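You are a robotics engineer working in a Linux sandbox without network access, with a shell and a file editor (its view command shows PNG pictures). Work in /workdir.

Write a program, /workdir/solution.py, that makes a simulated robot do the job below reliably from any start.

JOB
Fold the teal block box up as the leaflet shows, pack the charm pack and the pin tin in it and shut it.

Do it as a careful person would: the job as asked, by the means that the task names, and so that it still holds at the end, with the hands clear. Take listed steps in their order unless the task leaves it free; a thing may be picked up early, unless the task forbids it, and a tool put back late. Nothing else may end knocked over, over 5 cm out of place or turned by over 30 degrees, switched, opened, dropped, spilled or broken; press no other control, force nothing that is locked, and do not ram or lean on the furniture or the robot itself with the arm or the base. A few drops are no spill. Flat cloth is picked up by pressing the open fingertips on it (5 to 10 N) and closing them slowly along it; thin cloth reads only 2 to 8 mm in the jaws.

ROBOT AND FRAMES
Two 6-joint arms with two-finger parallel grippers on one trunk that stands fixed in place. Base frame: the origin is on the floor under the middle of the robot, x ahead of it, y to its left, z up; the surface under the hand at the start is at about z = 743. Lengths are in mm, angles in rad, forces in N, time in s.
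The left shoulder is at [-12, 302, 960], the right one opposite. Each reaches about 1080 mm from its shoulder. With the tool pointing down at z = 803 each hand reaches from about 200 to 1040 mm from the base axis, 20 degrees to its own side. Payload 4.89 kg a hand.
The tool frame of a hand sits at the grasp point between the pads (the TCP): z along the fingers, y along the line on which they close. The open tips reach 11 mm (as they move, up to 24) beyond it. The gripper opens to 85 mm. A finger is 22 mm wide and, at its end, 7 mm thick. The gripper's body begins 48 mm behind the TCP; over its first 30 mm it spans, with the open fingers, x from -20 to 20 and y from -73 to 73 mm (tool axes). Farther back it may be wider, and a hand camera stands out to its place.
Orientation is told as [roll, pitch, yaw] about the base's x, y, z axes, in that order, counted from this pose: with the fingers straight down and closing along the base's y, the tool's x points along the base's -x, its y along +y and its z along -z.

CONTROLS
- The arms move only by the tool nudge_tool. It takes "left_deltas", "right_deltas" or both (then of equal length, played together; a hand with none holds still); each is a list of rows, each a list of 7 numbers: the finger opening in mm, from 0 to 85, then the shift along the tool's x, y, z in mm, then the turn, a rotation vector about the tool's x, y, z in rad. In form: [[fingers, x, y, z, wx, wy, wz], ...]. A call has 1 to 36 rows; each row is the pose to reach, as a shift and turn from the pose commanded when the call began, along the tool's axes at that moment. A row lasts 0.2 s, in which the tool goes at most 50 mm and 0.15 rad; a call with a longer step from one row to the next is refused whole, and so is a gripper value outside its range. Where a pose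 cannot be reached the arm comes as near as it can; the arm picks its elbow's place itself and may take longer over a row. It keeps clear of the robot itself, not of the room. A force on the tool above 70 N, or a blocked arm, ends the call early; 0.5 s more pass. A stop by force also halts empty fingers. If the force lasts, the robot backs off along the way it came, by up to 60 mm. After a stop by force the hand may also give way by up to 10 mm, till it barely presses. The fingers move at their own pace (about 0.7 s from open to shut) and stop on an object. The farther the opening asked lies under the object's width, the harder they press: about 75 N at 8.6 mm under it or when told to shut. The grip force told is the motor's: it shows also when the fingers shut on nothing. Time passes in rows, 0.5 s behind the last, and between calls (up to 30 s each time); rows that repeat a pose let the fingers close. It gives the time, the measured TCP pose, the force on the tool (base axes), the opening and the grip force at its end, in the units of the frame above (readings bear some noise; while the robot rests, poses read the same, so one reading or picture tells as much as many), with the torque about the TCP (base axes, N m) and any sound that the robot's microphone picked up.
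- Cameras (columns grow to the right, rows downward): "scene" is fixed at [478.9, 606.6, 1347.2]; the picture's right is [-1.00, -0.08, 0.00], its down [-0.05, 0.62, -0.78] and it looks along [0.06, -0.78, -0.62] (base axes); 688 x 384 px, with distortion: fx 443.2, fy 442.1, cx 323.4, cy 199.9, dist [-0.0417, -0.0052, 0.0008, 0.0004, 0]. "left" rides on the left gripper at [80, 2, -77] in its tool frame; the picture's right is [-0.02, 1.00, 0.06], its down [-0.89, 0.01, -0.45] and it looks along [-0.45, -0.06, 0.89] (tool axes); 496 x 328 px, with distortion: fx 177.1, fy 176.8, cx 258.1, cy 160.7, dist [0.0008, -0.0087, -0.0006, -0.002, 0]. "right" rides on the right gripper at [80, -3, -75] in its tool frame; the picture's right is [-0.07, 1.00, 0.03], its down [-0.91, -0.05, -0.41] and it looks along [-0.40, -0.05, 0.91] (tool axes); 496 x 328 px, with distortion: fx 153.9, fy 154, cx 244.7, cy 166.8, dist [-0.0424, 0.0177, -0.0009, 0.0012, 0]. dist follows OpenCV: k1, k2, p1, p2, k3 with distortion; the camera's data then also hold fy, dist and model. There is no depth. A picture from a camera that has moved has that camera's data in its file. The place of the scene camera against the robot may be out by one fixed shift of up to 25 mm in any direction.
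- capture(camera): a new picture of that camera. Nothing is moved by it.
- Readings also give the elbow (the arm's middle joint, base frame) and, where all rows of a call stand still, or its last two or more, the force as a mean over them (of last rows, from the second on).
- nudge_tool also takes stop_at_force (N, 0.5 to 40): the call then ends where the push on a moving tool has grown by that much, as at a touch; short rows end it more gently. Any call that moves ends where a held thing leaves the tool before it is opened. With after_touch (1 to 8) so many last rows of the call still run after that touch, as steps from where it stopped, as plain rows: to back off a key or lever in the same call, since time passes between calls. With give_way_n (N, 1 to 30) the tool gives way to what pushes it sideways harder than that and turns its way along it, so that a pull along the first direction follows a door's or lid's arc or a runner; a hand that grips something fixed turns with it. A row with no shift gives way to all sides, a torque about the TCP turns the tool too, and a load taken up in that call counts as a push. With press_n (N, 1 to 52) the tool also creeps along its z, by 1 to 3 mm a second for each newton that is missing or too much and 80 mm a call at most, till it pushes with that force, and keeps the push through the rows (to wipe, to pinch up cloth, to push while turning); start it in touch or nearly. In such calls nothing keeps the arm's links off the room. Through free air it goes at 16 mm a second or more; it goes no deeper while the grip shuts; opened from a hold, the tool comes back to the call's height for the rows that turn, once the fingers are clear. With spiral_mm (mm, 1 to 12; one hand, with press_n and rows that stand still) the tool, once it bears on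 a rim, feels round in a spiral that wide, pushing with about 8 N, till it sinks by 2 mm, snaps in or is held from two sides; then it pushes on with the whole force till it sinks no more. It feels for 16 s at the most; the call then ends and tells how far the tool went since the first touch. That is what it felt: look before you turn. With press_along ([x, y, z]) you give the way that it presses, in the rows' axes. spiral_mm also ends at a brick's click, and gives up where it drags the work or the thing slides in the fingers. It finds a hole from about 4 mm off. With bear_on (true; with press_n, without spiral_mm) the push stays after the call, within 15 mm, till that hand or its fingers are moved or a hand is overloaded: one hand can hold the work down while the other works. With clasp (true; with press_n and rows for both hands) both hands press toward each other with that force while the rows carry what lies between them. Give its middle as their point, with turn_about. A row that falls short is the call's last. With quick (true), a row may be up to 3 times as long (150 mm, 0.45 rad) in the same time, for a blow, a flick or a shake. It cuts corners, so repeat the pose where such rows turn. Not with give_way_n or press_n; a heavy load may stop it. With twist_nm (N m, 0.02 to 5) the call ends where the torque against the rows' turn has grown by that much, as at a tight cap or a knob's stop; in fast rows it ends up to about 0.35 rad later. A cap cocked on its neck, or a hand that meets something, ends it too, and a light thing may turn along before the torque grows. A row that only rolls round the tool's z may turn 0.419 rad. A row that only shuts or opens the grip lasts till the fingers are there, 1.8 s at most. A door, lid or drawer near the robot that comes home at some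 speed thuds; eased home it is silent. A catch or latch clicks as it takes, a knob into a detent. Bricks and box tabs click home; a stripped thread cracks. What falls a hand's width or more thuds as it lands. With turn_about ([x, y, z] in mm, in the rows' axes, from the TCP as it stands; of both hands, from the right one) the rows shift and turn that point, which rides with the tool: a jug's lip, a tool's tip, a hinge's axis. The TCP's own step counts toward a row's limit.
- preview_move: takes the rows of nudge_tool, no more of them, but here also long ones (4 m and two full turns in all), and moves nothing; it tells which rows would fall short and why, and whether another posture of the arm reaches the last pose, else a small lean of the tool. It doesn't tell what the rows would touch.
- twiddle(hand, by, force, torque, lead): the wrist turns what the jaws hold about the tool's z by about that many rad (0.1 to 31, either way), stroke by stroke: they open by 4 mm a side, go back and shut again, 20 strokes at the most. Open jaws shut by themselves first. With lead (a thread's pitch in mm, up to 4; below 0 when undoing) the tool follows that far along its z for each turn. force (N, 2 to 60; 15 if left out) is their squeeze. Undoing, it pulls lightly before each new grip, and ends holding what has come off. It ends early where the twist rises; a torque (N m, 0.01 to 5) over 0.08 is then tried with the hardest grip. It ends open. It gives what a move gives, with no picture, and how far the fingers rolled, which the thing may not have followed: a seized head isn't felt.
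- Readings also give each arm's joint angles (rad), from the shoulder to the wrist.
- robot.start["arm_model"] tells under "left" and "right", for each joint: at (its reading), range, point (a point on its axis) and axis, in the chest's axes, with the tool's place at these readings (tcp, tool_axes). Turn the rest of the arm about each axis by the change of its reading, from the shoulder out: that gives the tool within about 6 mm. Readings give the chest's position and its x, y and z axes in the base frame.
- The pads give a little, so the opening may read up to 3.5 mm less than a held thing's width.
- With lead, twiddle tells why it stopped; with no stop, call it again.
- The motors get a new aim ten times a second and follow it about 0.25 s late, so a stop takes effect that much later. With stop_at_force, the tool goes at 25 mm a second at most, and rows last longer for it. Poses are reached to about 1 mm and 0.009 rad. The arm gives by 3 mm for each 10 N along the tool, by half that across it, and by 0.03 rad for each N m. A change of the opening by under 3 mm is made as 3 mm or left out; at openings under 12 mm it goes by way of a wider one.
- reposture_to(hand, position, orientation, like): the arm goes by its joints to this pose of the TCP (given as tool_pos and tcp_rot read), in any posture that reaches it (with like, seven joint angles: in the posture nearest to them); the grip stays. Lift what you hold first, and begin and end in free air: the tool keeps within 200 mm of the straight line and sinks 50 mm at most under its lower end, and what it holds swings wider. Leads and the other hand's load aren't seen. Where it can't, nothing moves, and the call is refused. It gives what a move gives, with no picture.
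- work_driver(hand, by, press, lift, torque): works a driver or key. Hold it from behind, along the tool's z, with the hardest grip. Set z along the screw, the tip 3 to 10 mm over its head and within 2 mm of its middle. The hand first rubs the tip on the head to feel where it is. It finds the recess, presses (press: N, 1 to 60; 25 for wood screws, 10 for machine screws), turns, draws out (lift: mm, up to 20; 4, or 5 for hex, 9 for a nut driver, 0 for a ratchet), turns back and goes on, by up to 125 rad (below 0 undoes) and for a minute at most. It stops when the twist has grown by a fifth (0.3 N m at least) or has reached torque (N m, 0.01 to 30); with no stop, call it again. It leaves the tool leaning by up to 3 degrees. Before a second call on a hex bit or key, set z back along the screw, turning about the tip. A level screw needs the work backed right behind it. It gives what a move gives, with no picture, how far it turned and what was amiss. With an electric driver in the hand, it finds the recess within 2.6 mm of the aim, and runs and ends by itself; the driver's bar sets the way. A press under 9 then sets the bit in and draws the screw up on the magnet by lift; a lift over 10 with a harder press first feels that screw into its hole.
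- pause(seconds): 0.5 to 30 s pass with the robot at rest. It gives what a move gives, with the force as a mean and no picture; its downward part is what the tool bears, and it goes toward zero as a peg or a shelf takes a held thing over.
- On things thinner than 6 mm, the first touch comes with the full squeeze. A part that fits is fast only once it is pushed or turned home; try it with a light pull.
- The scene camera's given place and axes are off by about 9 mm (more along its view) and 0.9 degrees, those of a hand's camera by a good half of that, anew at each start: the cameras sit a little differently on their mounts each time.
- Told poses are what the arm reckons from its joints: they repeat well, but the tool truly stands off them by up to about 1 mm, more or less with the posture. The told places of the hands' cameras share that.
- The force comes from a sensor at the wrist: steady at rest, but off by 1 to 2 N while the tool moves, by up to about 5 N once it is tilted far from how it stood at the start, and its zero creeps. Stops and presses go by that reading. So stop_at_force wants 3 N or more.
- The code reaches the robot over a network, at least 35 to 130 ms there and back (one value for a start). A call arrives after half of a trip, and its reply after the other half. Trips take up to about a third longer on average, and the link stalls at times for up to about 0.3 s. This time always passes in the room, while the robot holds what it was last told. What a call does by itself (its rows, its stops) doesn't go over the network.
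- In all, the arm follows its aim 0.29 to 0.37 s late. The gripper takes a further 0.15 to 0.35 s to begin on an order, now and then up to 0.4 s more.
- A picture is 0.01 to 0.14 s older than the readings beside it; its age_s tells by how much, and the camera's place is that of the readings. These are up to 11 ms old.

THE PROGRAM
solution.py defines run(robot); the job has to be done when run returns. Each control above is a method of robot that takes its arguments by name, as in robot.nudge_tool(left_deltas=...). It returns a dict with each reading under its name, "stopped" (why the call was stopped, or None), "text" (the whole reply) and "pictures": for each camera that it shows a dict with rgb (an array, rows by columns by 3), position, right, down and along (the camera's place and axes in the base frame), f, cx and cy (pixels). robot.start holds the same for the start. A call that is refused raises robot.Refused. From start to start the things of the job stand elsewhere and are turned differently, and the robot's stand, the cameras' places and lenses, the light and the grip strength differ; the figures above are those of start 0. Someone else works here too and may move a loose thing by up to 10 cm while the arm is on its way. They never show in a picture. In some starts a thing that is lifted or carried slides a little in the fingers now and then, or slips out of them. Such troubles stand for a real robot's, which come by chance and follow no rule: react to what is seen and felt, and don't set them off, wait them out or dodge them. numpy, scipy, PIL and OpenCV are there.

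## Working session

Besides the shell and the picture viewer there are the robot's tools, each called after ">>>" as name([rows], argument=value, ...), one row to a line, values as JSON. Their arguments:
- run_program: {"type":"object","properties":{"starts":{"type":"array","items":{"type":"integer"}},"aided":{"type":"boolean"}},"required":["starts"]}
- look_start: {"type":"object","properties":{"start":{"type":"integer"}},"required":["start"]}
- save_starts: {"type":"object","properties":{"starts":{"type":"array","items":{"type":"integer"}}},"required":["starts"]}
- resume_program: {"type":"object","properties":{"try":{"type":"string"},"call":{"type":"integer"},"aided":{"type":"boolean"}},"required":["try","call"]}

Start 0 reads:
time_s: 0.0
left_tool_pos: [558.9, -42.7, 1015.9]
left_tcp_rot: [0.0, 0.002, 0.0]
left_force: [0.0, 0.0, 0.0]
left_wrist_torque: [0.0, 0.0, 0.0]
left_width: 85.1
left_grip_force: 0.3
left_joint angles: [0.55, 0.45, 0.0, 1.339, 1.787, 1.571, 0.55]
left_elbow: [214.0, 318.0, 1343.0]
right_tool_pos: [327.6, -455.3, 1062.5]
right_tcp_rot: [-0.002, -0.002, -0.002]
right_force: [0.0, 0.0, 0.0]
right_wrist_torque: [0.0, 0.0, 0.0]
right_width: 85.1
right_grip_force: 0.1
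right_joint angles: [-0.651, -0.653, 0.0, 2.206, 1.555, 1.571, -0.649]
right_elbow: [-141.0, -257.9, 1298.1]
chest position: [-0.1, -0.0, 960.0]
chest axes: [[1.0, 0.0002, 0.0], [-0.0002, 1.0, 0.0], [0.0, 0.0, 1.0]]
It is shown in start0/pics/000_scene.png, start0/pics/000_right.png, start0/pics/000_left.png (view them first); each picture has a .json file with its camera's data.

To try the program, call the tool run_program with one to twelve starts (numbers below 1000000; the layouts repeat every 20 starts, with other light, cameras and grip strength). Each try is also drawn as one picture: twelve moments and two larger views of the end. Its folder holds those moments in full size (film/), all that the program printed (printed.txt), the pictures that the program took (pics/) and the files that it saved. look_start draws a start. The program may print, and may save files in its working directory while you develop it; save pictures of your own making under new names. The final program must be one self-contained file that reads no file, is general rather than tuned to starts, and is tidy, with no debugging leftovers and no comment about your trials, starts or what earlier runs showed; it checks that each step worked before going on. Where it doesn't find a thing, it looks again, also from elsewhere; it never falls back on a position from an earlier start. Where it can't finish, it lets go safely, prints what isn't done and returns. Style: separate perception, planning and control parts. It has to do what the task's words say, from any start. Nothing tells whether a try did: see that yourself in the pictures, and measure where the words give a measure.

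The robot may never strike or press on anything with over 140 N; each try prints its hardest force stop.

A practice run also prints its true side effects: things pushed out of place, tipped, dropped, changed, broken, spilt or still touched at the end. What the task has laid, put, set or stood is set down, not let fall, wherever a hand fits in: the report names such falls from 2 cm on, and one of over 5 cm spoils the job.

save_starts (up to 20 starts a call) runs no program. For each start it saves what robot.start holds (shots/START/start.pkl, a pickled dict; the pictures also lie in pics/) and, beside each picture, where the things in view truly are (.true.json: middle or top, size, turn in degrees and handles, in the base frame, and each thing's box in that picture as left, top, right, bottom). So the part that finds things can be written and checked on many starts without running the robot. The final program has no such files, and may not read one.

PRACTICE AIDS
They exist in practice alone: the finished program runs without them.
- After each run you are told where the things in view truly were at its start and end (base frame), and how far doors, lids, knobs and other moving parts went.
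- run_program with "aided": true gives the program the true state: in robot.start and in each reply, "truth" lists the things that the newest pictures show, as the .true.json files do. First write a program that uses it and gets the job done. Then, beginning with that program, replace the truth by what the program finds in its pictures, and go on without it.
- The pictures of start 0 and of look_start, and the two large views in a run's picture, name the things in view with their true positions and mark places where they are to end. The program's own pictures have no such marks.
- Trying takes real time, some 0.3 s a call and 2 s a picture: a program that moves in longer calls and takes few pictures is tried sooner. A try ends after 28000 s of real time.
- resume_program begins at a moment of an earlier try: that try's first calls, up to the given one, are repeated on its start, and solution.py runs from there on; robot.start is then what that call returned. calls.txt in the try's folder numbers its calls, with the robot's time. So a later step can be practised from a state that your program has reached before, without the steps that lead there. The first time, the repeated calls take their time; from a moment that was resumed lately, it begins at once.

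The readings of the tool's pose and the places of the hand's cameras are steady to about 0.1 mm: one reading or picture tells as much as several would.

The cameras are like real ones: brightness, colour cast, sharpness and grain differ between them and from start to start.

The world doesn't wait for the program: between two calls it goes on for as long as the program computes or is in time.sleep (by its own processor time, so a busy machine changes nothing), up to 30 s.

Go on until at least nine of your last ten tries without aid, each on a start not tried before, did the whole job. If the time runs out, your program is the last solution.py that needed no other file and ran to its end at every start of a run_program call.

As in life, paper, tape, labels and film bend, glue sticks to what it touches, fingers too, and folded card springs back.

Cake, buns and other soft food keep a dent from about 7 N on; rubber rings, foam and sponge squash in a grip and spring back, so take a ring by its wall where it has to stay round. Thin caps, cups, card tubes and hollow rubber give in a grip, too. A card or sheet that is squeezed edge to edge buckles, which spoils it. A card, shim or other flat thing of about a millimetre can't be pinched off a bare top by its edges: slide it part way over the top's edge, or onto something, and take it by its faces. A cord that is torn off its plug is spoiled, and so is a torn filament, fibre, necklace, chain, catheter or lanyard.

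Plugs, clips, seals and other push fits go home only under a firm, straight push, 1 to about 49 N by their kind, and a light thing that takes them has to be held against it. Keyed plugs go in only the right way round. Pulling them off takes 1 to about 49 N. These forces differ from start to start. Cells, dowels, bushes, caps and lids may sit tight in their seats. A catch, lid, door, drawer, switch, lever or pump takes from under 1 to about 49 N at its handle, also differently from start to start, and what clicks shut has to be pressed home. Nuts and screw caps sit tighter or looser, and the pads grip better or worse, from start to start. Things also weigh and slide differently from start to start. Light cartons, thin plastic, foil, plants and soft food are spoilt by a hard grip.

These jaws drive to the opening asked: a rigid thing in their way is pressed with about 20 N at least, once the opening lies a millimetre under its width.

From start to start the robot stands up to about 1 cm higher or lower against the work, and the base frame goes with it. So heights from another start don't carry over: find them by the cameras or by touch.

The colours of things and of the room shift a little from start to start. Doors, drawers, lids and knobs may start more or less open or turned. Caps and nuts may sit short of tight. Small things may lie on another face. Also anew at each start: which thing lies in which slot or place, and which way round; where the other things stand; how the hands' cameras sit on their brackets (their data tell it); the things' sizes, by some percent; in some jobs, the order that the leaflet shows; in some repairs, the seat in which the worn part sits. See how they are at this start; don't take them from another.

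```bash
cd /workdir && ls -laR . | head -50 && cat start0/pics/*.json && nproc && free -g && python3 -c "import numpy, scipy, cv2, PIL; print(numpy.__version__, scipy.__version__, cv2.__version__, PIL.__version__)"
```

```text
.:
total 16
drwxr-xr-x  4 agent agent 4096 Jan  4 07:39 .
drwxr-xr-x 22 root  root  4096 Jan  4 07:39 ..
drwxr-xr-x  2 agent agent 4096 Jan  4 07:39 pics
drwxr-xr-x  3 agent agent 4096 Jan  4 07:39 start0

./pics:
total 8
drwxr-xr-x 2 agent agent 4096 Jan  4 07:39 .
drwxr-xr-x 4 agent agent 4096 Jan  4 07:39 ..

./start0:
total 12
drwxr-xr-x 3 agent agent 4096 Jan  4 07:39 .
drwxr-xr-x 4 agent agent 4096 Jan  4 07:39 ..
drwxr-xr-x 2 agent agent 4096 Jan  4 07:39 pics

./start0/pics:
total 908
drwxr-xr-x 2 agent agent   4096 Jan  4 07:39 .
drwxr-xr-x 3 agent agent   4096 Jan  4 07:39 ..
-rw-r--r-- 1 agent agent    276 Jan  1  1970 000_left.json
-rw-r--r-- 1 agent agent 268071 Jan  1  1970 000_left.png
-rw-r--r-- 1 agent agent    278 Jan  1  1970 000_right.json
-rw-r--r-- 1 agent agent 253695 Jan  1  1970 000_right.png
-rw-r--r-- 1 agent agent    276 Jan  1  1970 000_scene.json
-rw-r--r-- 1 agent agent 382264 Jan  1  1970 000_scene.png
{"position": [477.9, -40.0, 1094.6], "right": [0.0197, 0.9979, -0.0609], "down": [0.8944, 0.0096, 0.4473], "along": [0.4469, -0.0633, -0.8923], "f": 177.1, "cx": 258.1, "cy": 160.7, "fy": 176.8, "dist": [0.0008, -0.0087, -0.0006, -0.002, 0], "model": "radial", "age_s": 0.042}{"position": [247.1, -457.0, 1137.2], "right": [0.0664, 0.9973, -0.0303], "down": [0.9123, -0.0484, 0.4066], "along": [0.4039, -0.0546, -0.9132], "f": 153.9, "cx": 244.7, "cy": 166.8, "fy": 154.0, "dist": [-0.0424, 0.0177, -0.0009, 0.0012, 0], "model": "radial", "age_s": 0.036}{"position": [478.9, 606.6, 1347.2], "right": [-0.9971, -0.0762, 0.0],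 "down": [-0.0475, 0.6209, -0.7824], "along": [0.0596, -0.7802, -0.6227], "f": 443.2, "cx": 323.4, "cy": 199.9, "fy": 442.1, "dist": [-0.0417, -0.0052, 0.0008, 0.0004, 0], "model": "radial", "age_s": 0.039}2
               total        used        free      shared  buff/cache   available
Mem:               3           0           3           0           0           3
Swap:              0           0           0
2.3.5 1.16.1 4.12.0 12.3.0
```

View /workdir/start0/pics/000_scene.png

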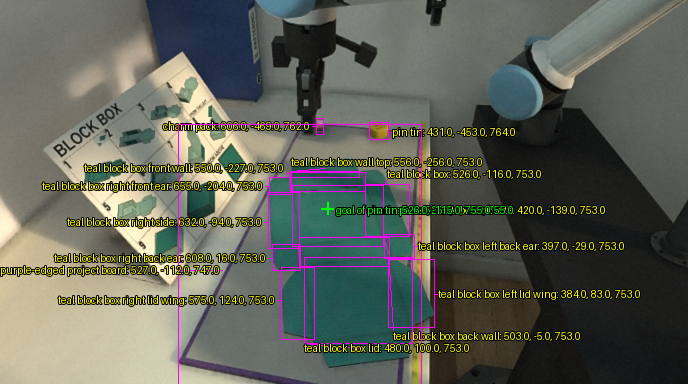

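View /workdir/start0/pics/000_right.png

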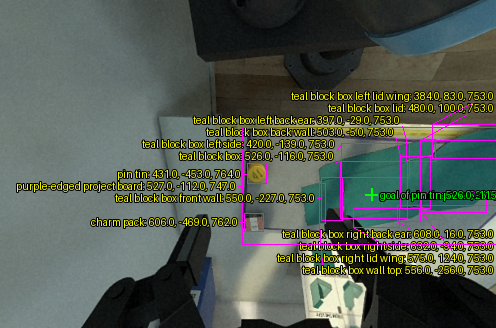

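View /workdir/start0/pics/000_left.png

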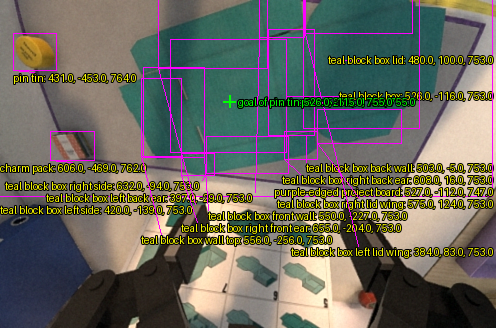

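>>> save_starts(starts=[0,1,2,3,4,5,6,7,8,9,10,11,12,13,14,15,16,17,18,19])

```text
shots/0: start.pkl, pics/000_scene.true.json, pics/000_right.true.json, pics/000_left.true.json
shots/1: start.pkl, pics/000_scene.true.json, pics/000_right.true.json, pics/000_left.true.json
shots/2: start.pkl, pics/000_scene.true.json, pics/000_right.true.json, pics/000_left.true.json
shots/3: start.pkl, pics/000_scene.true.json, pics/000_right.true.json, pics/000_left.true.json
shots/4: start.pkl, pics/000_scene.true.json, pics/000_right.true.json, pics/000_left.true.json
shots/5: start.pkl, pics/000_scene.true.json, pics/000_right.true.json, pics/000_left.true.json
shots/6: start.pkl, pics/000_scene.true.json, pics/000_right.true.json, pics/000_left.true.json
shots/7: start.pkl, pics/000_scene.true.json, pics/000_right.true.json, pics/000_left.true.json
shots/8: start.pkl, pics/000_scene.true.json, pics/000_right.true.json, pics/000_left.true.json
shots/9: start.pkl, pics/000_scene.true.json, pics/000_right.true.json, pics/000_left.true.json
shots/10: start.pkl, pics/000_scene.true.json, pics/000_right.true.json, pics/000_left.true.json
shots/11: start.pkl, pics/000_scene.true.json, pics/000_right.true.json, pics/000_left.true.json
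shots/12: start.pkl, pics/000_scene.true.json, pics/000_right.true.json, pics/000_left.true.json
shots/13: start.pkl, pics/000_scene.true.json, pics/000_right.true.json, pics/000_left.true.json
shots/14: start.pkl, pics/000_scene.true.json, pics/000_right.true.json, pics/000_left.true.json
shots/15: start.pkl, pics/000_scene.true.json, pics/000_right.true.json, pics/000_left.true.json
shots/16: start.pkl, pics/000_scene.true.json, pics/000_right.true.json, pics/000_left.true.json
shots/17: start.pkl, pics/000_scene.true.json, pics/000_right.true.json, pics/000_left.true.json
shots/18: start.pkl, pics/000_scene.true.json, pics/000_right.true.json, pics/000_left.true.json
shots/19: start.pkl, pics/000_scene.true.json, pics/000_right.true.json, pics/000_left.true.json
```

```bash
cd /workdir && ls -R shots/0 && cat shots/0/pics/000_scene.true.json && python3 -c "
import pickle
d=pickle.load(open('shots/0/start.pkl','rb'))
for k,v in d.items():
    if k=='pictures':
        for c,p in v.items(): print(c,{a:(b if a!='rgb' else b.shape) for a,b in p.items()})
    else: print(k,':',v)
"
```

```text
shots/0:
pics
start.pkl

shots/0/pics:
000_left.json
000_left.png
000_left.true.json
000_right.json
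000_right.png
000_right.true.json
000_scene.json
000_scene.png
000_scene.true.json
{"time_s": 0.0, "things": [{"name": "teal block box", "centre": [526.0, -116.0, 753.0], "size": [163.0, 173.0, 3.0], "yaw": 12.0, "tilt": 0, "foot_top_z": [752.0, 755.0], "box": [292, 185, 383, 246]}, {"name": "charm pack", "centre": [606.0, -469.0, 762.0], "size": [55.0, 55.0, 21.0], "yaw": 94.0, "tilt": 0, "foot_top_z": [752.0, 773.0], "box": [316, 118, 323, 134]}, {"name": "teal block box inside", "top": [526.0, -115.0, 755.0], "size": [136.0, 136.0], "yaw": 12.0}, {"name": "pin tin", "centre": [431.0, -453.0, 764.0], "size": [50.0, 50.0, 24.0], "yaw": 31.0, "tilt": 0, "foot_top_z": [752.0, 776.0], "box": [369, 122, 388, 139]}, {"name": "teal block box back wall", "centre": [503.0, -5.0, 753.0], "moves": "turns", "axis": [0.98, 0.21, 0.0], "pivot": [508.0, -32.0, 753.0], "now": -0.0, "shut_open": [90.0, 0.0], "box": [299, 237, 389, 266]}, {"name": "teal block box right back ear", "centre": [608.0, 16.0, 753.0], "handles": [[600.0, 38.0, 753.0]], "moves": "turns", "axis": [0.98, 0.21, 0.0], "pivot": [615.0, -12.0, 753.0], "now": 0.0, "shut_open": [90.0, 0.0], "box": [272, 244, 300, 270]}, {"name": "teal block box right side", "centre": [632.0, -94.0, 753.0], "moves": "turns", "axis": [0.21, -0.98, 0.0], "pivot": [606.0, -99.0, 753.0], "now": -0.0, "shut_open": [90.0, 0.0], "box": [268, 192, 299, 248]}, {"name": "purple-edged project board", "centre": [527.0, -112.0, 747.0], "size": [756.0, 326.0, 9.0], "yaw": -97.0, "tilt": 0, "foot_top_z": [743.0, 752.0], "box": [178, 124, 421, 407]}, {"name": "teal block box left back ear", "centre": [397.0, -29.0, 753.0], "handles": [[403.0, -4.0, 753.0]], "moves": "turns", "axis": [0.98, 0.21, 0.0], "pivot": [403.0, -57.0, 753.0], "now": 0.0, "shut_open":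 [90.0, 0.0], "box": [384, 234, 414, 258]}, {"name": "teal block box lid", "centre": [480.0, 100.0, 753.0], "moves": "turns", "axis": [0.98, 0.21, 0.0], "pivot": [497.0, 20.0, 753.0], "now": -0.0, "shut_open": [90.0, 0.0], "box": [304, 257, 412, 343]}, {"name": "teal block box right lid wing", "centre": [575.0, 124.0, 753.0], "handles": [[588.0, 139.0, 753.0]], "moves": "turns", "axis": [0.21, -0.98, 0.0], "pivot": [555.0, 116.0, 753.0], "now": 0.0, "shut_open": [90.0, 0.0], "box": [281, 267, 314, 339]}, {"name": "teal block box left side", "centre": [420.0, -139.0, 753.0], "moves": "turns", "axis": [-0.21, 0.98, 0.0], "pivot": [447.0, -133.0, 753.0], "now": 0.0, "shut_open": [90.0, 0.0], "box": [365, 184, 409, 236]}, {"name": "teal block box front wall", "centre": [550.0, -227.0, 753.0], "moves": "turns", "axis": [-0.98, -0.21, 0.0], "pivot": [544.0, -201.0, 753.0], "now": -0.0, "shut_open": [90.0, 0.0], "box": [290, 172, 365, 191]}, {"name": "teal block box right front ear", "centre": [655.0, -204.0, 753.0], "handles": [[656.0, -227.0, 753.0]], "moves": "turns", "axis": [-0.98, -0.21, 0.0], "pivot": [650.0, -175.0, 753.0], "now": -0.0, "shut_open": [90.0, 0.0], "box": [269, 177, 291, 194]}, {"name": "teal block box wall top", "centre": [556.0, -256.0, 753.0], "moves": "turns", "axis": [-0.98, -0.21, 0.0], "pivot": [555.0, -253.0, 753.0], "now": -0.0, "shut_open": [90.0, 0.0], "box": [291, 171, 359, 177]}, {"name": "teal block box left lid wing", "centre": [384.0, 83.0, 753.0], "handles": [[365.0, 92.0, 753.0]], "moves": "turns", "axis": [-0.21, 0.98, 0.0], "pivot": [405.0, 84.0, 753.0], "now": 0.0, "shut_open": [90.0, 0.0], "box": [388, 259, 434, 327]}]}stopped : None
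text : time_s: 0.0
left_tool_pos: [558.9, -42.7, 1015.9]
left_tcp_rot: [0.0, 0.002, 0.0]
left_force: [0.0, 0.0, 0.0]
left_wrist_torque: [0.0, 0.0, 0.0]
left_width: 85.1
left_grip_force: 0.3
left_joint angles: [0.55, 0.45, 0.0, 1.339, 1.787, 1.571, 0.55]
left_elbow: [214.0, 318.0, 1343.0]
right_tool_pos: [327.6, -455.3, 1062.5]
right_tcp_rot: [-0.002, -0.002, -0.002]
right_force: [0.0, 0.0, 0.0]
right_wrist_torque: [0.0, 0.0, 0.0]
right_width: 85.1
right_grip_force: 0.1
right_joint angles: [-0.651, -0.653, 0.0, 2.206, 1.555, 1.571, -0.649]
right_elbow: [-141.0, -257.9, 1298.1]
chest position: [-0.1, -0.0, 960.0]
chest axes: [[1.0, 0.0002, 0.0], [-0.0002, 1.0, 0.0], [0.0, 0.0, 1.0]]
time_s : 0.0
left_tool_pos : [558.9, -42.7, 1015.9]
left_tcp_rot : [0.0, 0.002, 0.0]
left_force : [0.0, 0.0, 0.0]
left_wrist_torque : [0.0, 0.0, 0.0]
left_width : 85.1
left_grip_force : 0.3
left_joint angles : [0.55, 0.45, 0.0, 1.339, 1.787, 1.571, 0.55]
left_elbow : [214.0, 318.0, 1343.0]
right_tool_pos : [327.6, -455.3, 1062.5]
right_tcp_rot : [-0.002, -0.002, -0.002]
right_force : [0.0, 0.0, 0.0]
right_wrist_torque : [0.0, 0.0, 0.0]
right_width : 85.1
right_grip_force : 0.1
right_joint angles : [-0.651, -0.653, 0.0, 2.206, 1.555, 1.571, -0.649]
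right_elbow : [-141.0, -257.9, 1298.1]
chest position : [-0.1, -0.0, 960.0]
chest axes : [[1.0, 0.0002, 0.0], [-0.0002, 1.0, 0.0], [0.0, 0.0, 1.0]]
scene {'position': array([ 478.9,  606.6, 1347.2]), 'right': array([-0.9971, -0.0762,  0.    ]), 'down': array([-0.0475,  0.6209, -0.7824]), 'along': array([ 0.0596, -0.7802, -0.6227]), 'f': 443.2, 'cx': 323.4, 'cy': 199.9, 'fy': 442.1, 'dist': array([-0.0417, -0.0052,  0.0008,  0.0004,  0.    ]), 'model': 'radial', 'age_s': 0.039, 'rgb': (384, 688, 3)}
right {'position': array([ 247.1, -457. , 1137.2]), 'right': array([ 0.0664,  0.9973, -0.0303]), 'down': array([ 0.9123, -0.0484,  0.4066]), 'along': array([ 0.4039, -0.0546, -0.9132]), 'f': 153.9, 'cx': 244.7, 'cy': 166.8, 'fy': 154.0, 'dist': array([-0.0424,  0.0177, -0.0009,  0.0012,  0.    ]), 'model': 'radial', 'age_s': 0.036, 'rgb': (328, 496, 3)}
left {'position': array([ 477.9,  -40. , 1094.6]), 'right': array([ 0.0197,  0.9979, -0.0609]), 'down': array([0.8944, 0.0096, 0.4473]), 'along': array([ 0.4469, -0.0633, -0.8923]), 'f': 177.1, 'cx': 258.1, 'cy': 160.7, 'fy': 176.8, 'dist': array([ 0.0008, -0.0087, -0.0006, -0.002 ,  0.    ]), 'model': 'radial', 'age_s': 0.042, 'rgb': (328, 496, 3)}
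arm_model : {'left': {'at': [0.54978, 0.44995, 0.0, 1.33849, 1.78722, 1.57045, 0.54978], 'range': [[-2.96706, 2.96706], [-1.65806, 1.95477], [0.0, 0.0], [0.03491, 2.86234], [-1.15192, 4.76475], [-2.96706, 2.96706], [-3.05433, 3.05433]], 'point': [[60.0, 420.0, 0.0], [-12.1, 302.3, 0.0], [-12.1, 302.3, 0.0], [213.9, 317.5, 382.7], [540.3, 117.5, 298.1], [474.0, 9.2, 298.1], [559.1, -43.0, 198.0]], 'axis': [[0.0, 0.0, -1.0], [0.5225, 0.8527, 0.0], [0.0, 0.0, 0.0], [0.5225, 0.8527, 0.0], [-0.5225, -0.8527, 0.0], [0.8527, -0.5225, -0.0012], [0.0012, -0.0004, 1.0]], 'slides': [False, False, False, False, False, False, False], 'tcp': [558.9, -43.0, 55.9], 'tool_axes': [[-1.0, 0.0, 0.0012], [0.0, 1.0, 0.0004], [-0.0012, 0.0004, -1.0]]}, 'right': {'at': [-0.65048, -0.65258, 0.0, 2.20645, 1.55526, 1.57115, -0.64926], 'range': [[-2.96706, 2.96706], [-1.65806, 1.95477], [0.0, 0.0], [0.03491, 2.86234], [-1.15192, 4.76475], [-2.96706, 2.96706], [-3.05433, 3.05433]], 'point': [[60.0, -420.0, 0.0], [143.6, -310.2, 0.0], [143.6, -310.2, 0.0], [-141.1, -258.2, 337.7], [170.8, -495.5, 344.3], [247.7, -394.4, 344.3], [327.4, -455.1, 244.4]], 'axis': [[0.0, 0.0, 1.0], [0.6056, 0.7958, 0.0], [0.0, 0.0, 0.0], [0.6056, 0.7958, 0.0], [-0.6056, -0.7958, 0.0], [-0.7958, 0.6056, -0.0014], [0.0009, -0.0012, -1.0]], 'slides': [False, False, False, False, False, False, False], 'tcp': [327.5, -455.3, 102.4], 'tool_axes': [[-1.0, 0.0012, -0.0009], [0.0012, 1.0, -0.0012], [0.0009, -0.0012, -1.0]]}}
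```

```bash
cd /workdir && mkdir -p dev && cat > dev/montage.py <<'EOF'
import sys, cv2, numpy as np
def montage(files, cols, out, scale=1.0):
    ims=[cv2.imread(f) for f in files]
    ims=[cv2.resize(i,None,fx=scale,fy=scale,interpolation=cv2.INTER_CUBIC if scale>1 else cv2.INTER_AREA) for i in ims]
    h=max(i.shape[0] for i in ims); w=max(i.shape[1] for i in ims)
    rows=(len(ims)+cols-1)//cols
    M=np.zeros((rows*h,cols*w,3),np.uint8)
    for k,i in enumerate(ims):
        r,c=divmod(k,cols)
        M[r*h:r*h+i.shape[0],c*w:c*w+i.shape[1]]=i
        cv2.putText(M,'/'.join(files[k].split('/')[-3:]).replace('/pics',''),(c*w+3,r*h+14),0,0.45,(0,0,255),1)
    cv2.imwrite(out,M)
if __name__=='__main__':
    montage(sys.argv[4:],int(sys.argv[2]),sys.argv[1],float(sys.argv[3]))
EOF
python3 dev/montage.py dev/m1.png 3 0.85 $(for i in 0 1 2 3 4 5 6 7 8; do echo shots/$i/pics/000_scene.png; done)
python3 dev/montage.py dev/m2.png 3 0.85 $(for i in 9 10 11 12 13 14 15 16 17 18 19; do echo shots/$i/pics/000_scene.png; done)
python3 dev/montage.py dev/m3.png 1 2.5 shots/0/pics/000_scene.png
python3 dev/montage.py dev/m4.png 1 3 shots/0/pics/000_left.png
```

```text
(no output)
```

View /workdir/dev/m1.png

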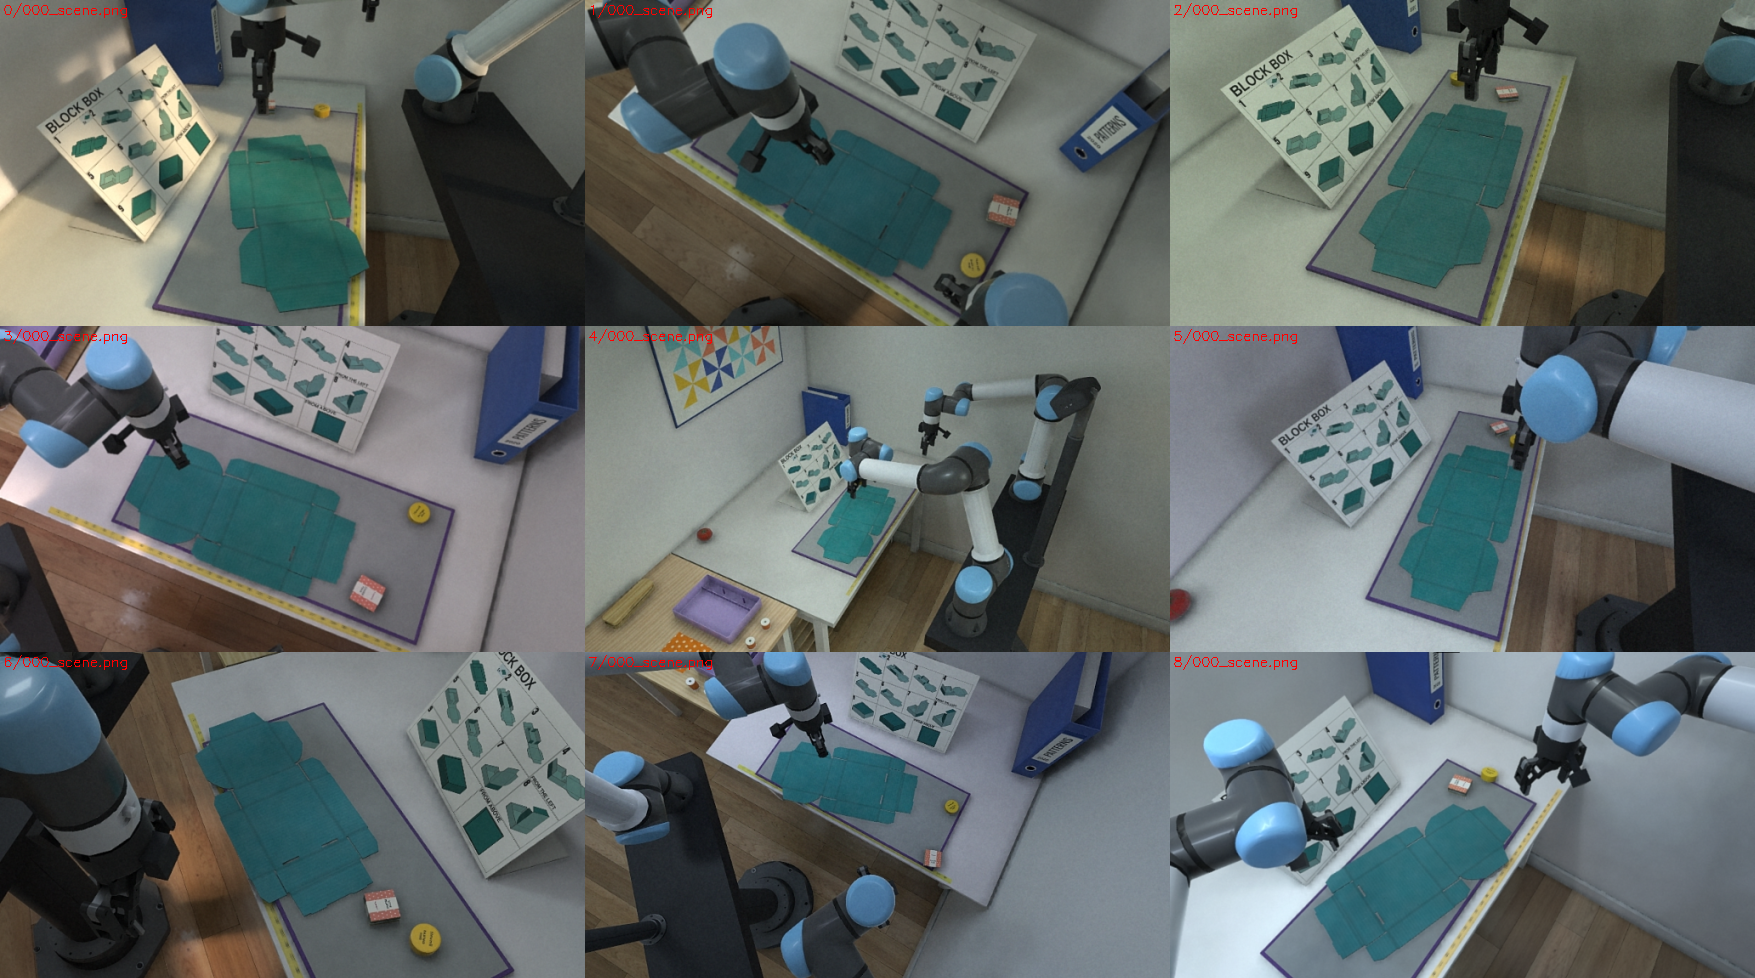

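View /workdir/dev/m2.png

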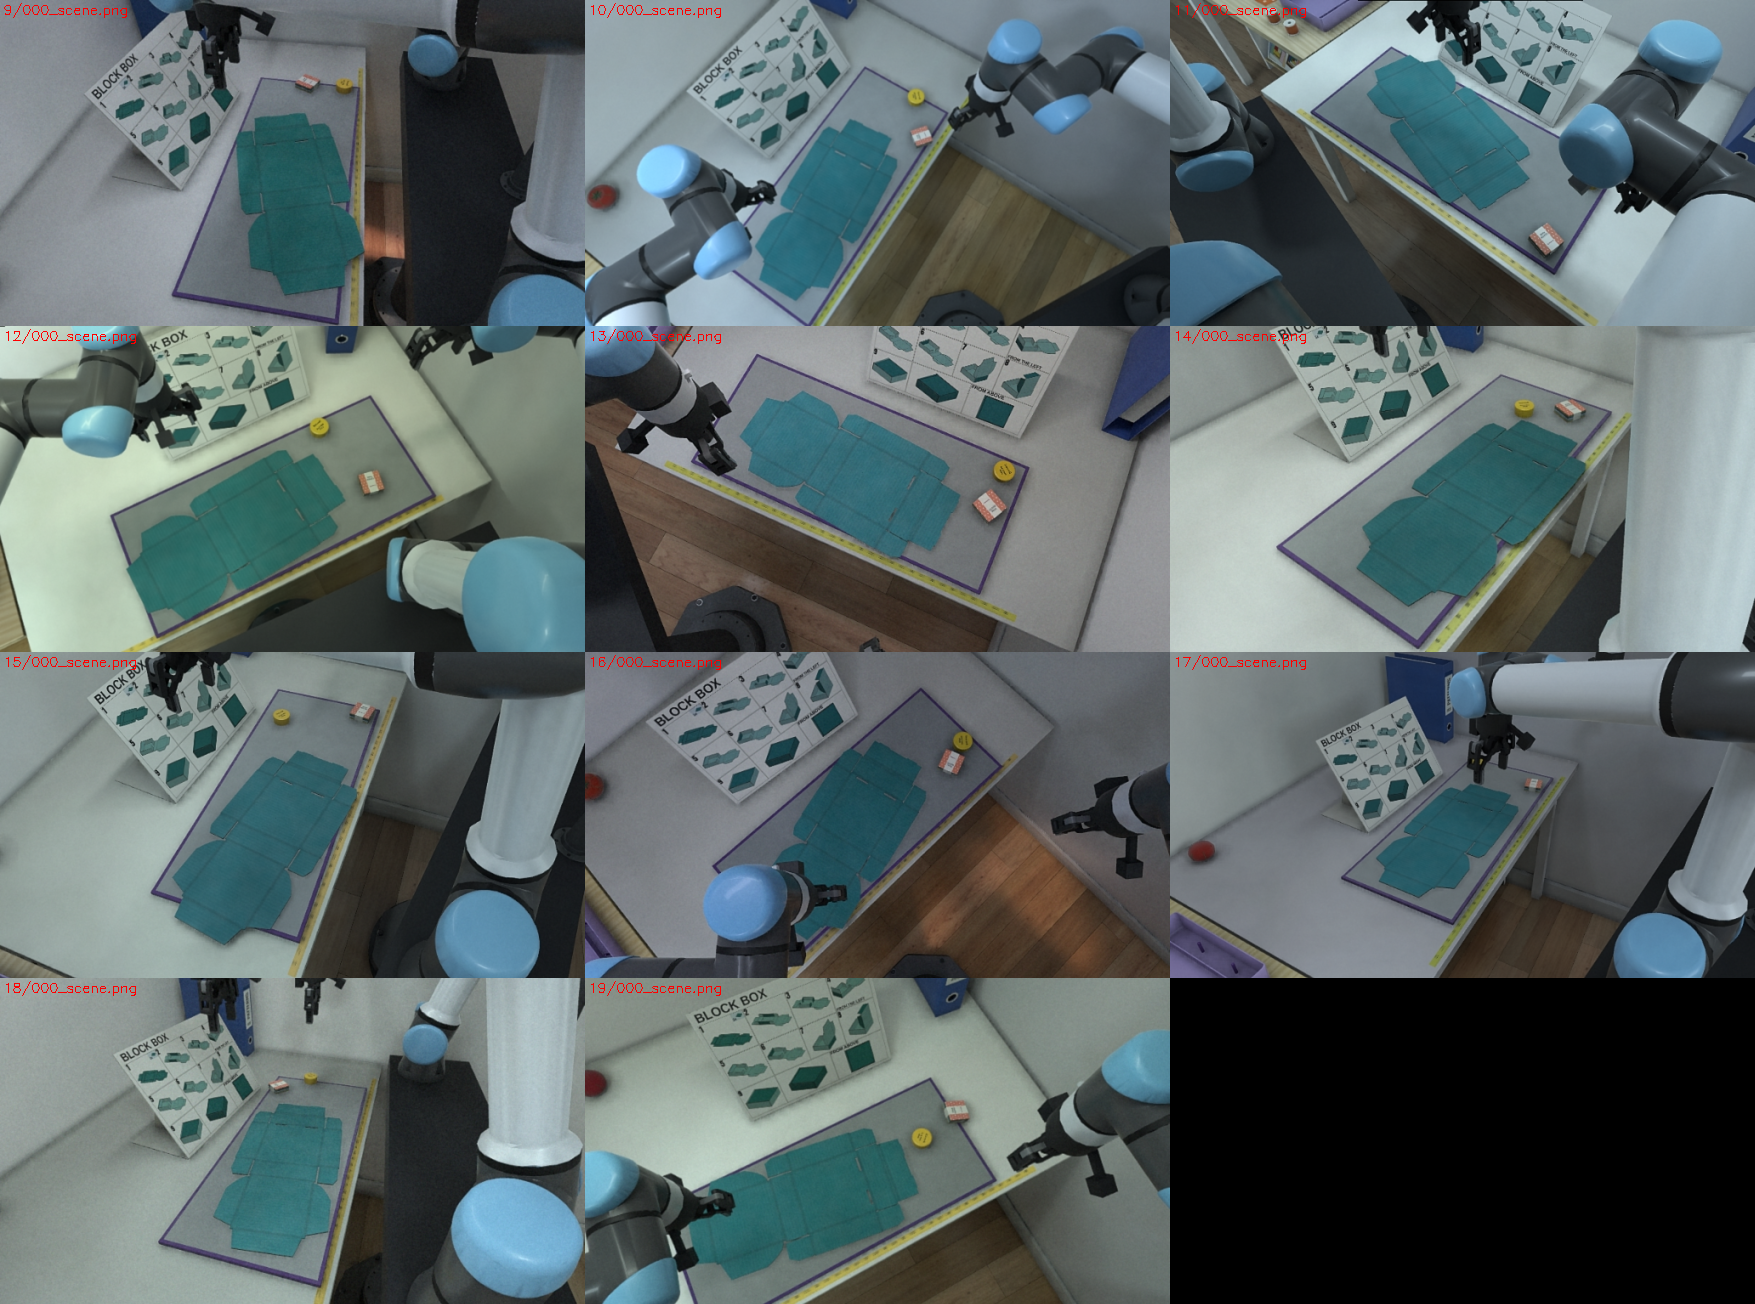

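View /workdir/dev/m3.png

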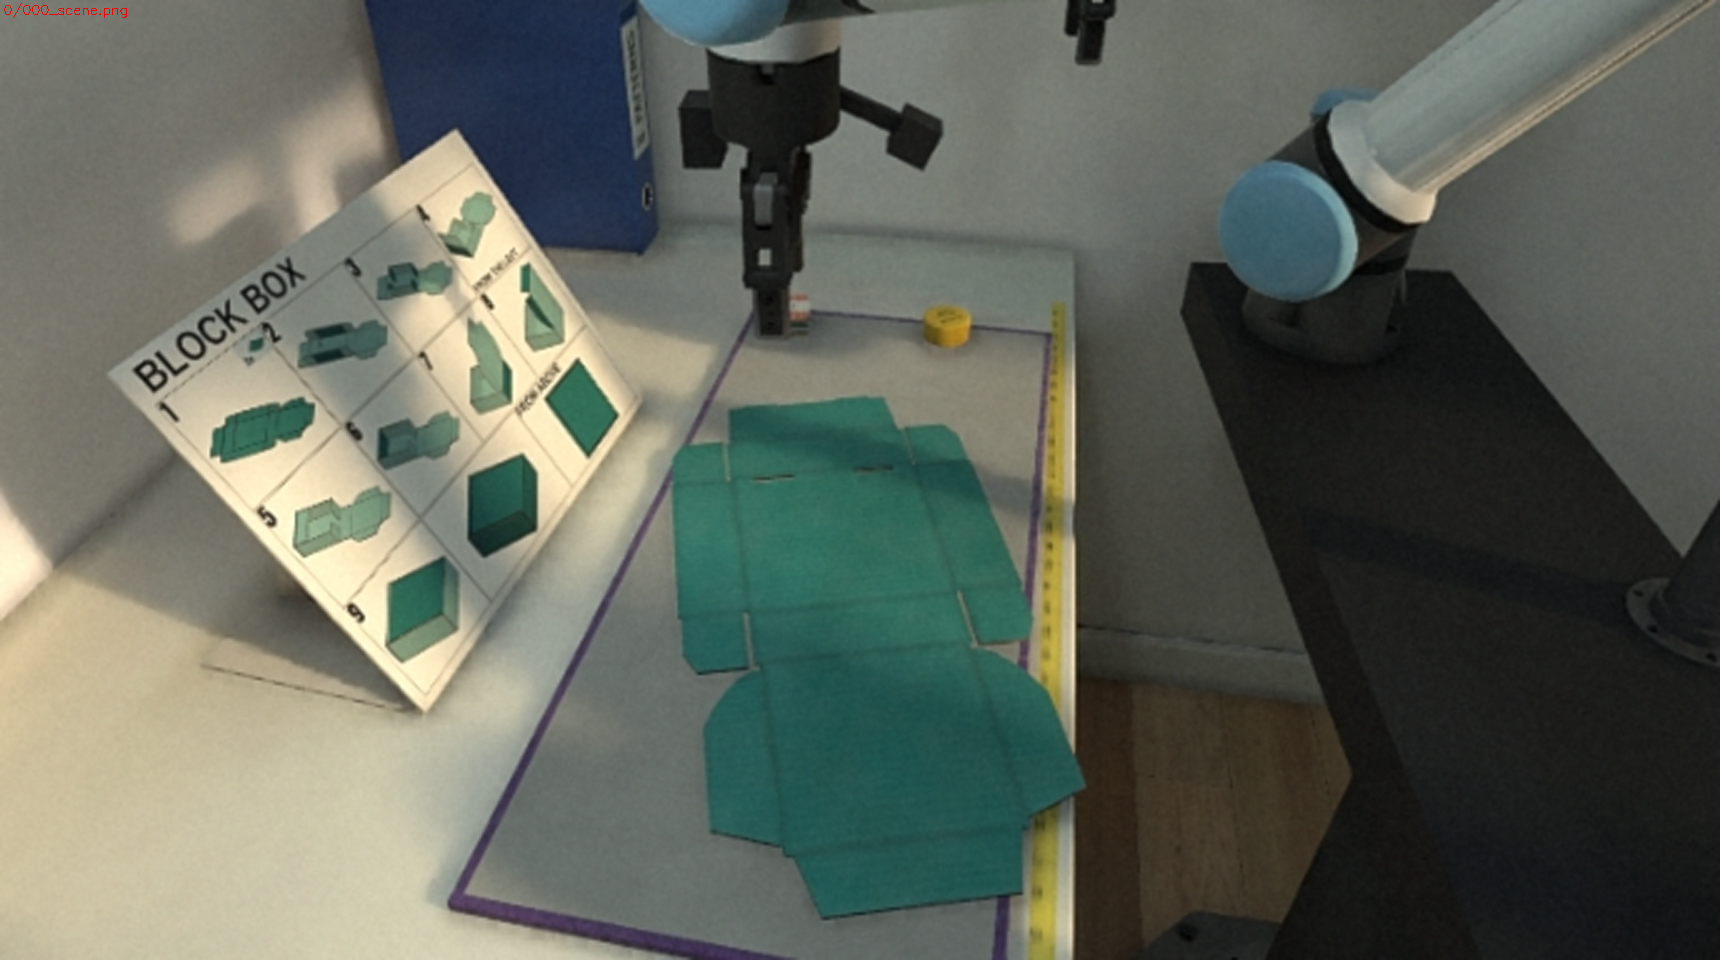

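View /workdir/dev/m4.png

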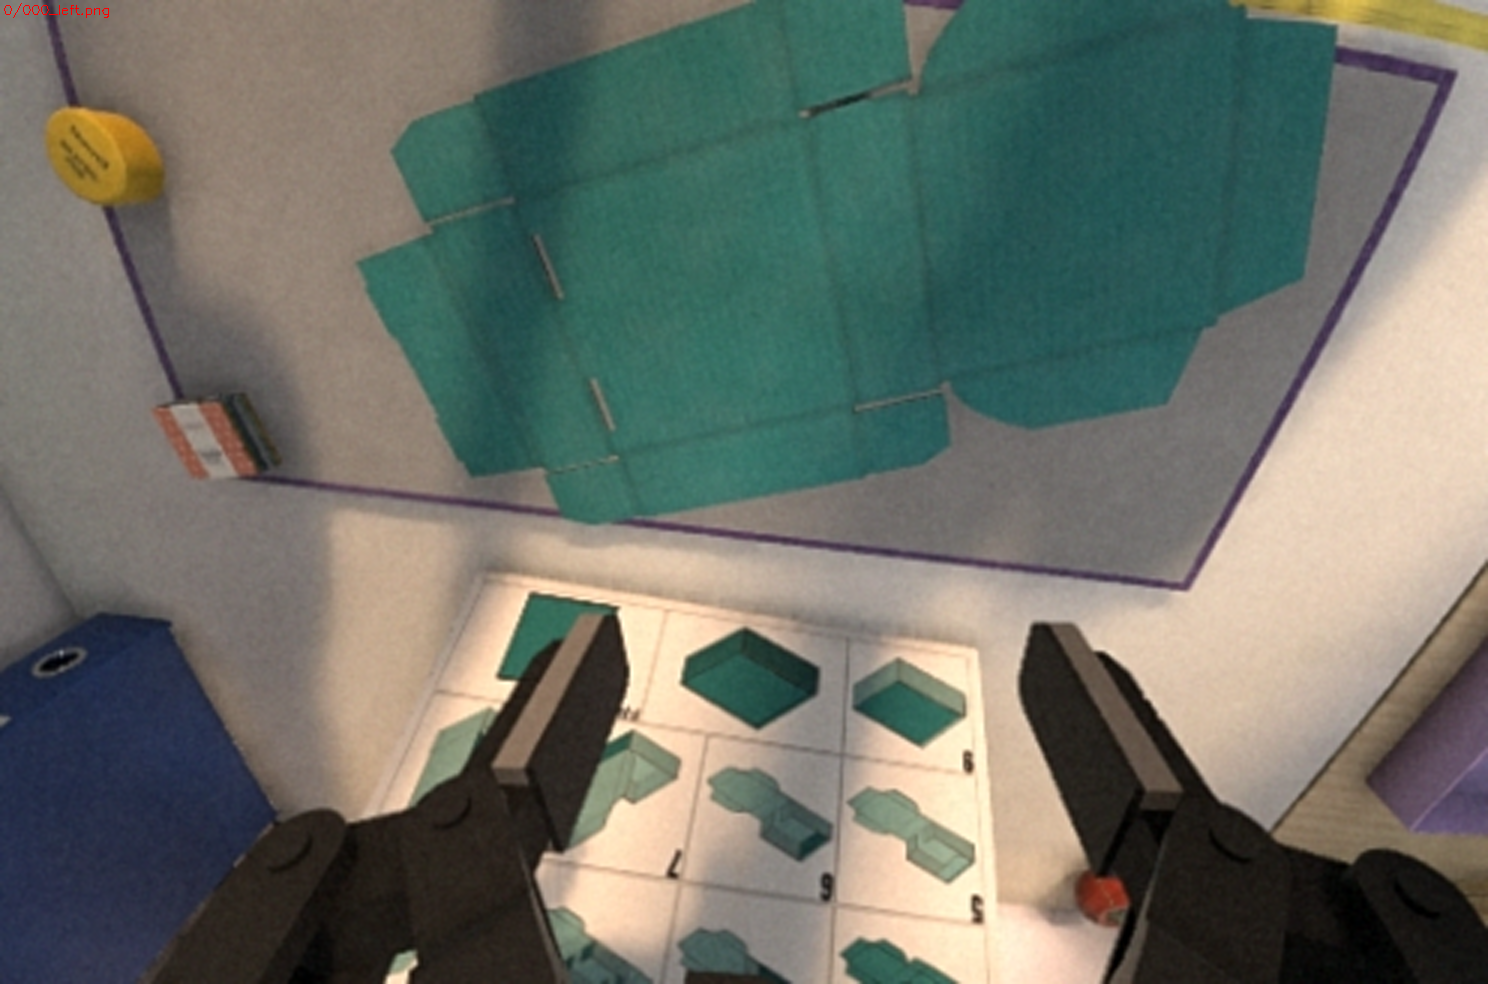

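```bash
cd /workdir && cat > dev/truth.py <<'EOF'
import json, glob, numpy as np, pickle
def load(s):
    T={}
    for f in glob.glob(f'/workdir/shots/{s}/pics/*.true.json'):
        for t in json.load(open(f))['things']:
            T[t['name']]=t
    return T
if __name__=='__main__':
    names=set()
    for s in range(20):
        T=load(s); names|=set(T)
        b=T['teal block box']; p=T['purple-edged project board']
        d=pickle.load(open(f'/workdir/shots/{s}/start.pkl','rb'))
        print(s,'box',b['centre'],b['size'],b['yaw'],'in',T['teal block box inside']['size'],'| board',p['centre'],p['size'],p['yaw'])
        for n in ('charm pack','pin tin'):
            if n in T: print('     ',n,T[n]['centre'],T[n]['size'],T[n]['yaw'],T[n]['tilt'],end='')
        print('  L',d['left_tool_pos'],d['left_tcp_rot'],'R',d['right_tool_pos'])
    print(names)
EOF
python3 dev/truth.py; python3 - <<'EOF'
import sys; sys.path.insert(0,'/workdir/dev')
from truth import *
for s in (0,2,3,8,13):
    T=load(s); b=T['teal block box']
    ax=np.array(T['teal block box back wall']['axis']); a=np.arctan2(ax[1],ax[0])
    v=np.array(T['teal block box lid']['centre'])-np.array(T['teal block box front wall']['centre']); a=np.arctan2(v[1],v[0])-np.pi/2
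    R=np.array([[np.cos(a),np.sin(a),0],[-np.sin(a),np.cos(a),0],[0,0,1]]); c=np.array(b['centre'])
    print(s,b['size'],np.degrees(a))
    for n,t in sorted(T.items()):
        if 'pivot' in t:
            print('   %-18s'%n[15:],'c',np.round(R@(np.array(t['centre'])-c),1),'piv',np.round(R@(np.array(t['pivot'])-c),1),'ax',np.round(R@np.array(t['axis']),1),t['now'],t['shut_open'],[np.round(R@(np.array(h)-c),1) for h in t.get('handles',[])])
EOF
```

```text
0 box [526.0, -116.0, 753.0] [163.0, 173.0, 3.0] 12.0 in [136.0, 136.0] | board [527.0, -112.0, 747.0] [756.0, 326.0, 9.0] -97.0
      charm pack [606.0, -469.0, 762.0] [55.0, 55.0, 21.0] 94.0 0      pin tin [431.0, -453.0, 764.0] [50.0, 50.0, 24.0] 31.0 0  L [558.9, -42.7, 1015.9] [0.0, 0.002, 0.0] R [327.6, -455.3, 1062.5]
1 box [586.0, -56.0, 751.0] [163.0, 173.0, 3.0] 7.0 in [136.0, 136.0] | board [636.0, 1.0, 745.0] [756.0, 326.0, 9.0] -86.0
      charm pack [749.0, -337.0, 761.0] [61.0, 61.0, 22.0] 18.0 0      pin tin [604.0, -345.0, 761.0] [52.0, 52.0, 22.0] -138.0 0  L [559.3, 37.6, 1021.9] [0.0, 0.0, 0.0] R [503.2, -358.3, 1006.0]
2 box [627.0, 39.0, 746.0] [163.0, 173.0, 3.0] 6.0 in [136.0, 136.0] | board [629.0, 41.0, 740.0] [756.0, 326.0, 9.0] -85.0
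      charm pack [602.0, -243.0, 754.0] [57.0, 57.0, 19.0] -57.0 0      pin tin [761.0, -264.0, 756.0] [51.0, 51.0, 24.0] 27.0 0  L [543.6, 138.7, 1019.5] [0.002, 0.0, -0.003] R [579.7, -410.9, 1019.4]
3 box [669.0, 243.0, 752.0] [163.0, 173.0, 3.0] 38.0 in [136.0, 136.0] | board [713.0, 241.0, 746.0] [756.0, 326.0, 9.0] -53.0
      charm pack [778.0, -13.0, 760.0] [61.0, 61.0, 19.0] -152.0 0      pin tin [986.0, 73.0, 763.0] [48.0, 48.0, 23.0] 17.0 0  L [578.4, 428.0, 987.8] [0.004, 0.0, -0.002] R [557.1, -63.2, 1037.0]
4 box [724.0, 28.0, 741.0] [163.0, 173.0, 3.0] 10.0 in [136.0, 136.0] | board [721.0, 30.0, 735.0] [756.0, 326.0, 9.0] -87.0
      charm pack [825.0, -290.0, 749.0] [54.0, 54.0, 19.0] -15.0 0      pin tin [859.0, -159.0, 752.0] [49.0, 49.0, 24.0] 29.0 0  L [660.6, 170.3, 993.3] [0.0, -0.002, 0.0] R [512.1, -227.5, 1030.0]
5 box [739.0, -8.0, 753.0] [163.0, 173.0, 3.0] 6.0 in [136.0, 136.0] | board [736.0, -5.0, 747.0] [756.0, 326.0, 9.0] -85.0
      charm pack [753.0, -314.0, 761.0] [54.0, 54.0, 19.0] 137.0 0      pin tin [672.0, -268.0, 763.0] [55.0, 55.0, 24.0] 172.0 0  L [598.8, 97.3, 1079.9] [0.0, 0.0, -0.002] R [486.0, -277.1, 993.2]
0 [163.0, 173.0, 3.0] 12.082790540111517
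   back wall          c [  0.7 113.4   0. ] piv [-0.  85.9  0. ] ax [1. 0. 0.] -0.0 [90.0, 0.0] []
   front wall         c [   0.2 -113.6    0. ] piv [ -0.2 -86.9   0. ] ax [-1. -0.  0.] -0.0 [90.0, 0.0] []
   left back ear      c [-107.9  112.1    0. ] piv [-107.9   83.4    0. ] ax [1. 0. 0.] 0.0 [90.0, 0.0] [array([-96.8, 135.3,   0. ])]
   left lid wing      c [-97.2 224.3   0. ] piv [-76.5 220.9   0. ] ax [-0.  1.  0.] 0.0 [90.0, 0.0] [array([-113.9,  237.1,    0. ])]
   left side          c [-108.5   -0.3    0. ] piv [-80.8  -0.1   0. ] ax [-0.  1.  0.] 0.0 [90.0, 0.0] []
   lid                c [2.000e-01 2.208e+02 0.000e+00] piv [1.000e-01 1.391e+02 0.000e+00] ax [1. 0. 0.] -0.0 [90.0, 0.0] []
   right back ear     c [107.8 111.9   0. ] piv [108.8  83.1   0. ] ax [1. 0. 0.] 0.0 [90.0, 0.0] [array([104.6, 135.1,   0. ])]
   right front ear    c [ 107.7 -113.1    0. ] piv [108.9 -83.6   0. ] ax [-1. -0.  0.] -0.0 [90.0, 0.0] [array([ 103.9, -135.8,    0. ])]
   right lid wing     c [ 98.2 224.4   0. ] piv [ 76.9 220.8   0. ] ax [ 0. -1.  0.] 0.0 [90.0, 0.0] [array([114. , 236.4,   0. ])]
   right side         c [108.3  -0.7   0. ] piv [81.8 -0.1  0. ] ax [ 0. -1.  0.] -0.0 [90.0, 0.0] []
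   wall top           c [   0.  -143.2    0. ] piv [  -0.3 -140.     0. ] ax [-1. -0.  0.] -0.0 [90.0, 0.0] []
2 [163.0, 173.0, 3.0] 6.529535998847238
   back wall          c [-1.000e-01  1.137e+02  0.000e+00] piv [-0.  87.6  0. ] ax [ 1. -0.  0.] -0.0 [90.0, 0.0] []
   front wall         c [   0.2 -112.8    0. ] piv [  0.2 -86.6   0. ] ax [-1.  0.  0.] -0.0 [90.0, 0.0] []
   left back ear      c [-107.9  113.     0. ] piv [-108.2   83.8    0. ] ax [ 1. -0.  0.] 0.0 [90.0, 0.0] [array([-97.2, 135.9,   0. ])]
   left front ear     c [-108.4 -111.4    0. ] piv [-109.   -82.1    0. ] ax [-1.  0.  0.] -0.0 [90.0, 0.0] [array([ -98. , -134.7,    0. ])]
   left lid wing      c [-97.  225.5   0. ] piv [-76.2 222.1   0. ] ax [0. 1. 0.] 0.0 [90.0, 0.0] [array([-113.7,  237.5,    0. ])]
   left side          c [-107.7    0.2    0. ] piv [-81.5   0.3   0. ] ax [0. 1. 0.] -0.0 [90.0, 0.0] []
   lid                c [2.000e-01 2.214e+02 0.000e+00] piv [-1.000e-01  1.399e+02  0.000e+00] ax [ 1. -0.  0.] 0.0 [90.0, 0.0] []
   lid flap           c [  1. 325.   0.] piv [  0.4 302.9   0. ] ax [ 1. -0.  0.] 0.0 [90.0, 0.0] [array([  0.7, 340.1,   0. ])]
   right back ear     c [108.5 112.4   0. ] piv [109.2  83.1   0. ] ax [ 1. -0.  0.] 0.0 [90.0, 0.0] [array([104., 135.,   0.])]
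   right lid wing     c [ 98.3 225.3   0. ] piv [ 77.7 221.6   0. ] ax [-0. -1.  0.] 0.0 [90.0, 0.0] [array([114.8, 237.5,   0. ])]
   right side         c [108.8   0.6   0. ] piv [81.6  0.7  0. ] ax [-0. -1.  0.] -0.0 [90.0, 0.0] []Traceback (most recent call last):
  File "/workdir/dev/truth.py", line 12, in <module>
    b=T['teal block box']; p=T['purple-edged project board']
                             ~^^^^^^^^^^^^^^^^^^^^^^^^^^^^^^
KeyError: 'purple-edged project board'
Traceback (most recent call last):
  File "<stdin>", line 6, in <module>
KeyError: 'teal block box front wall'
```

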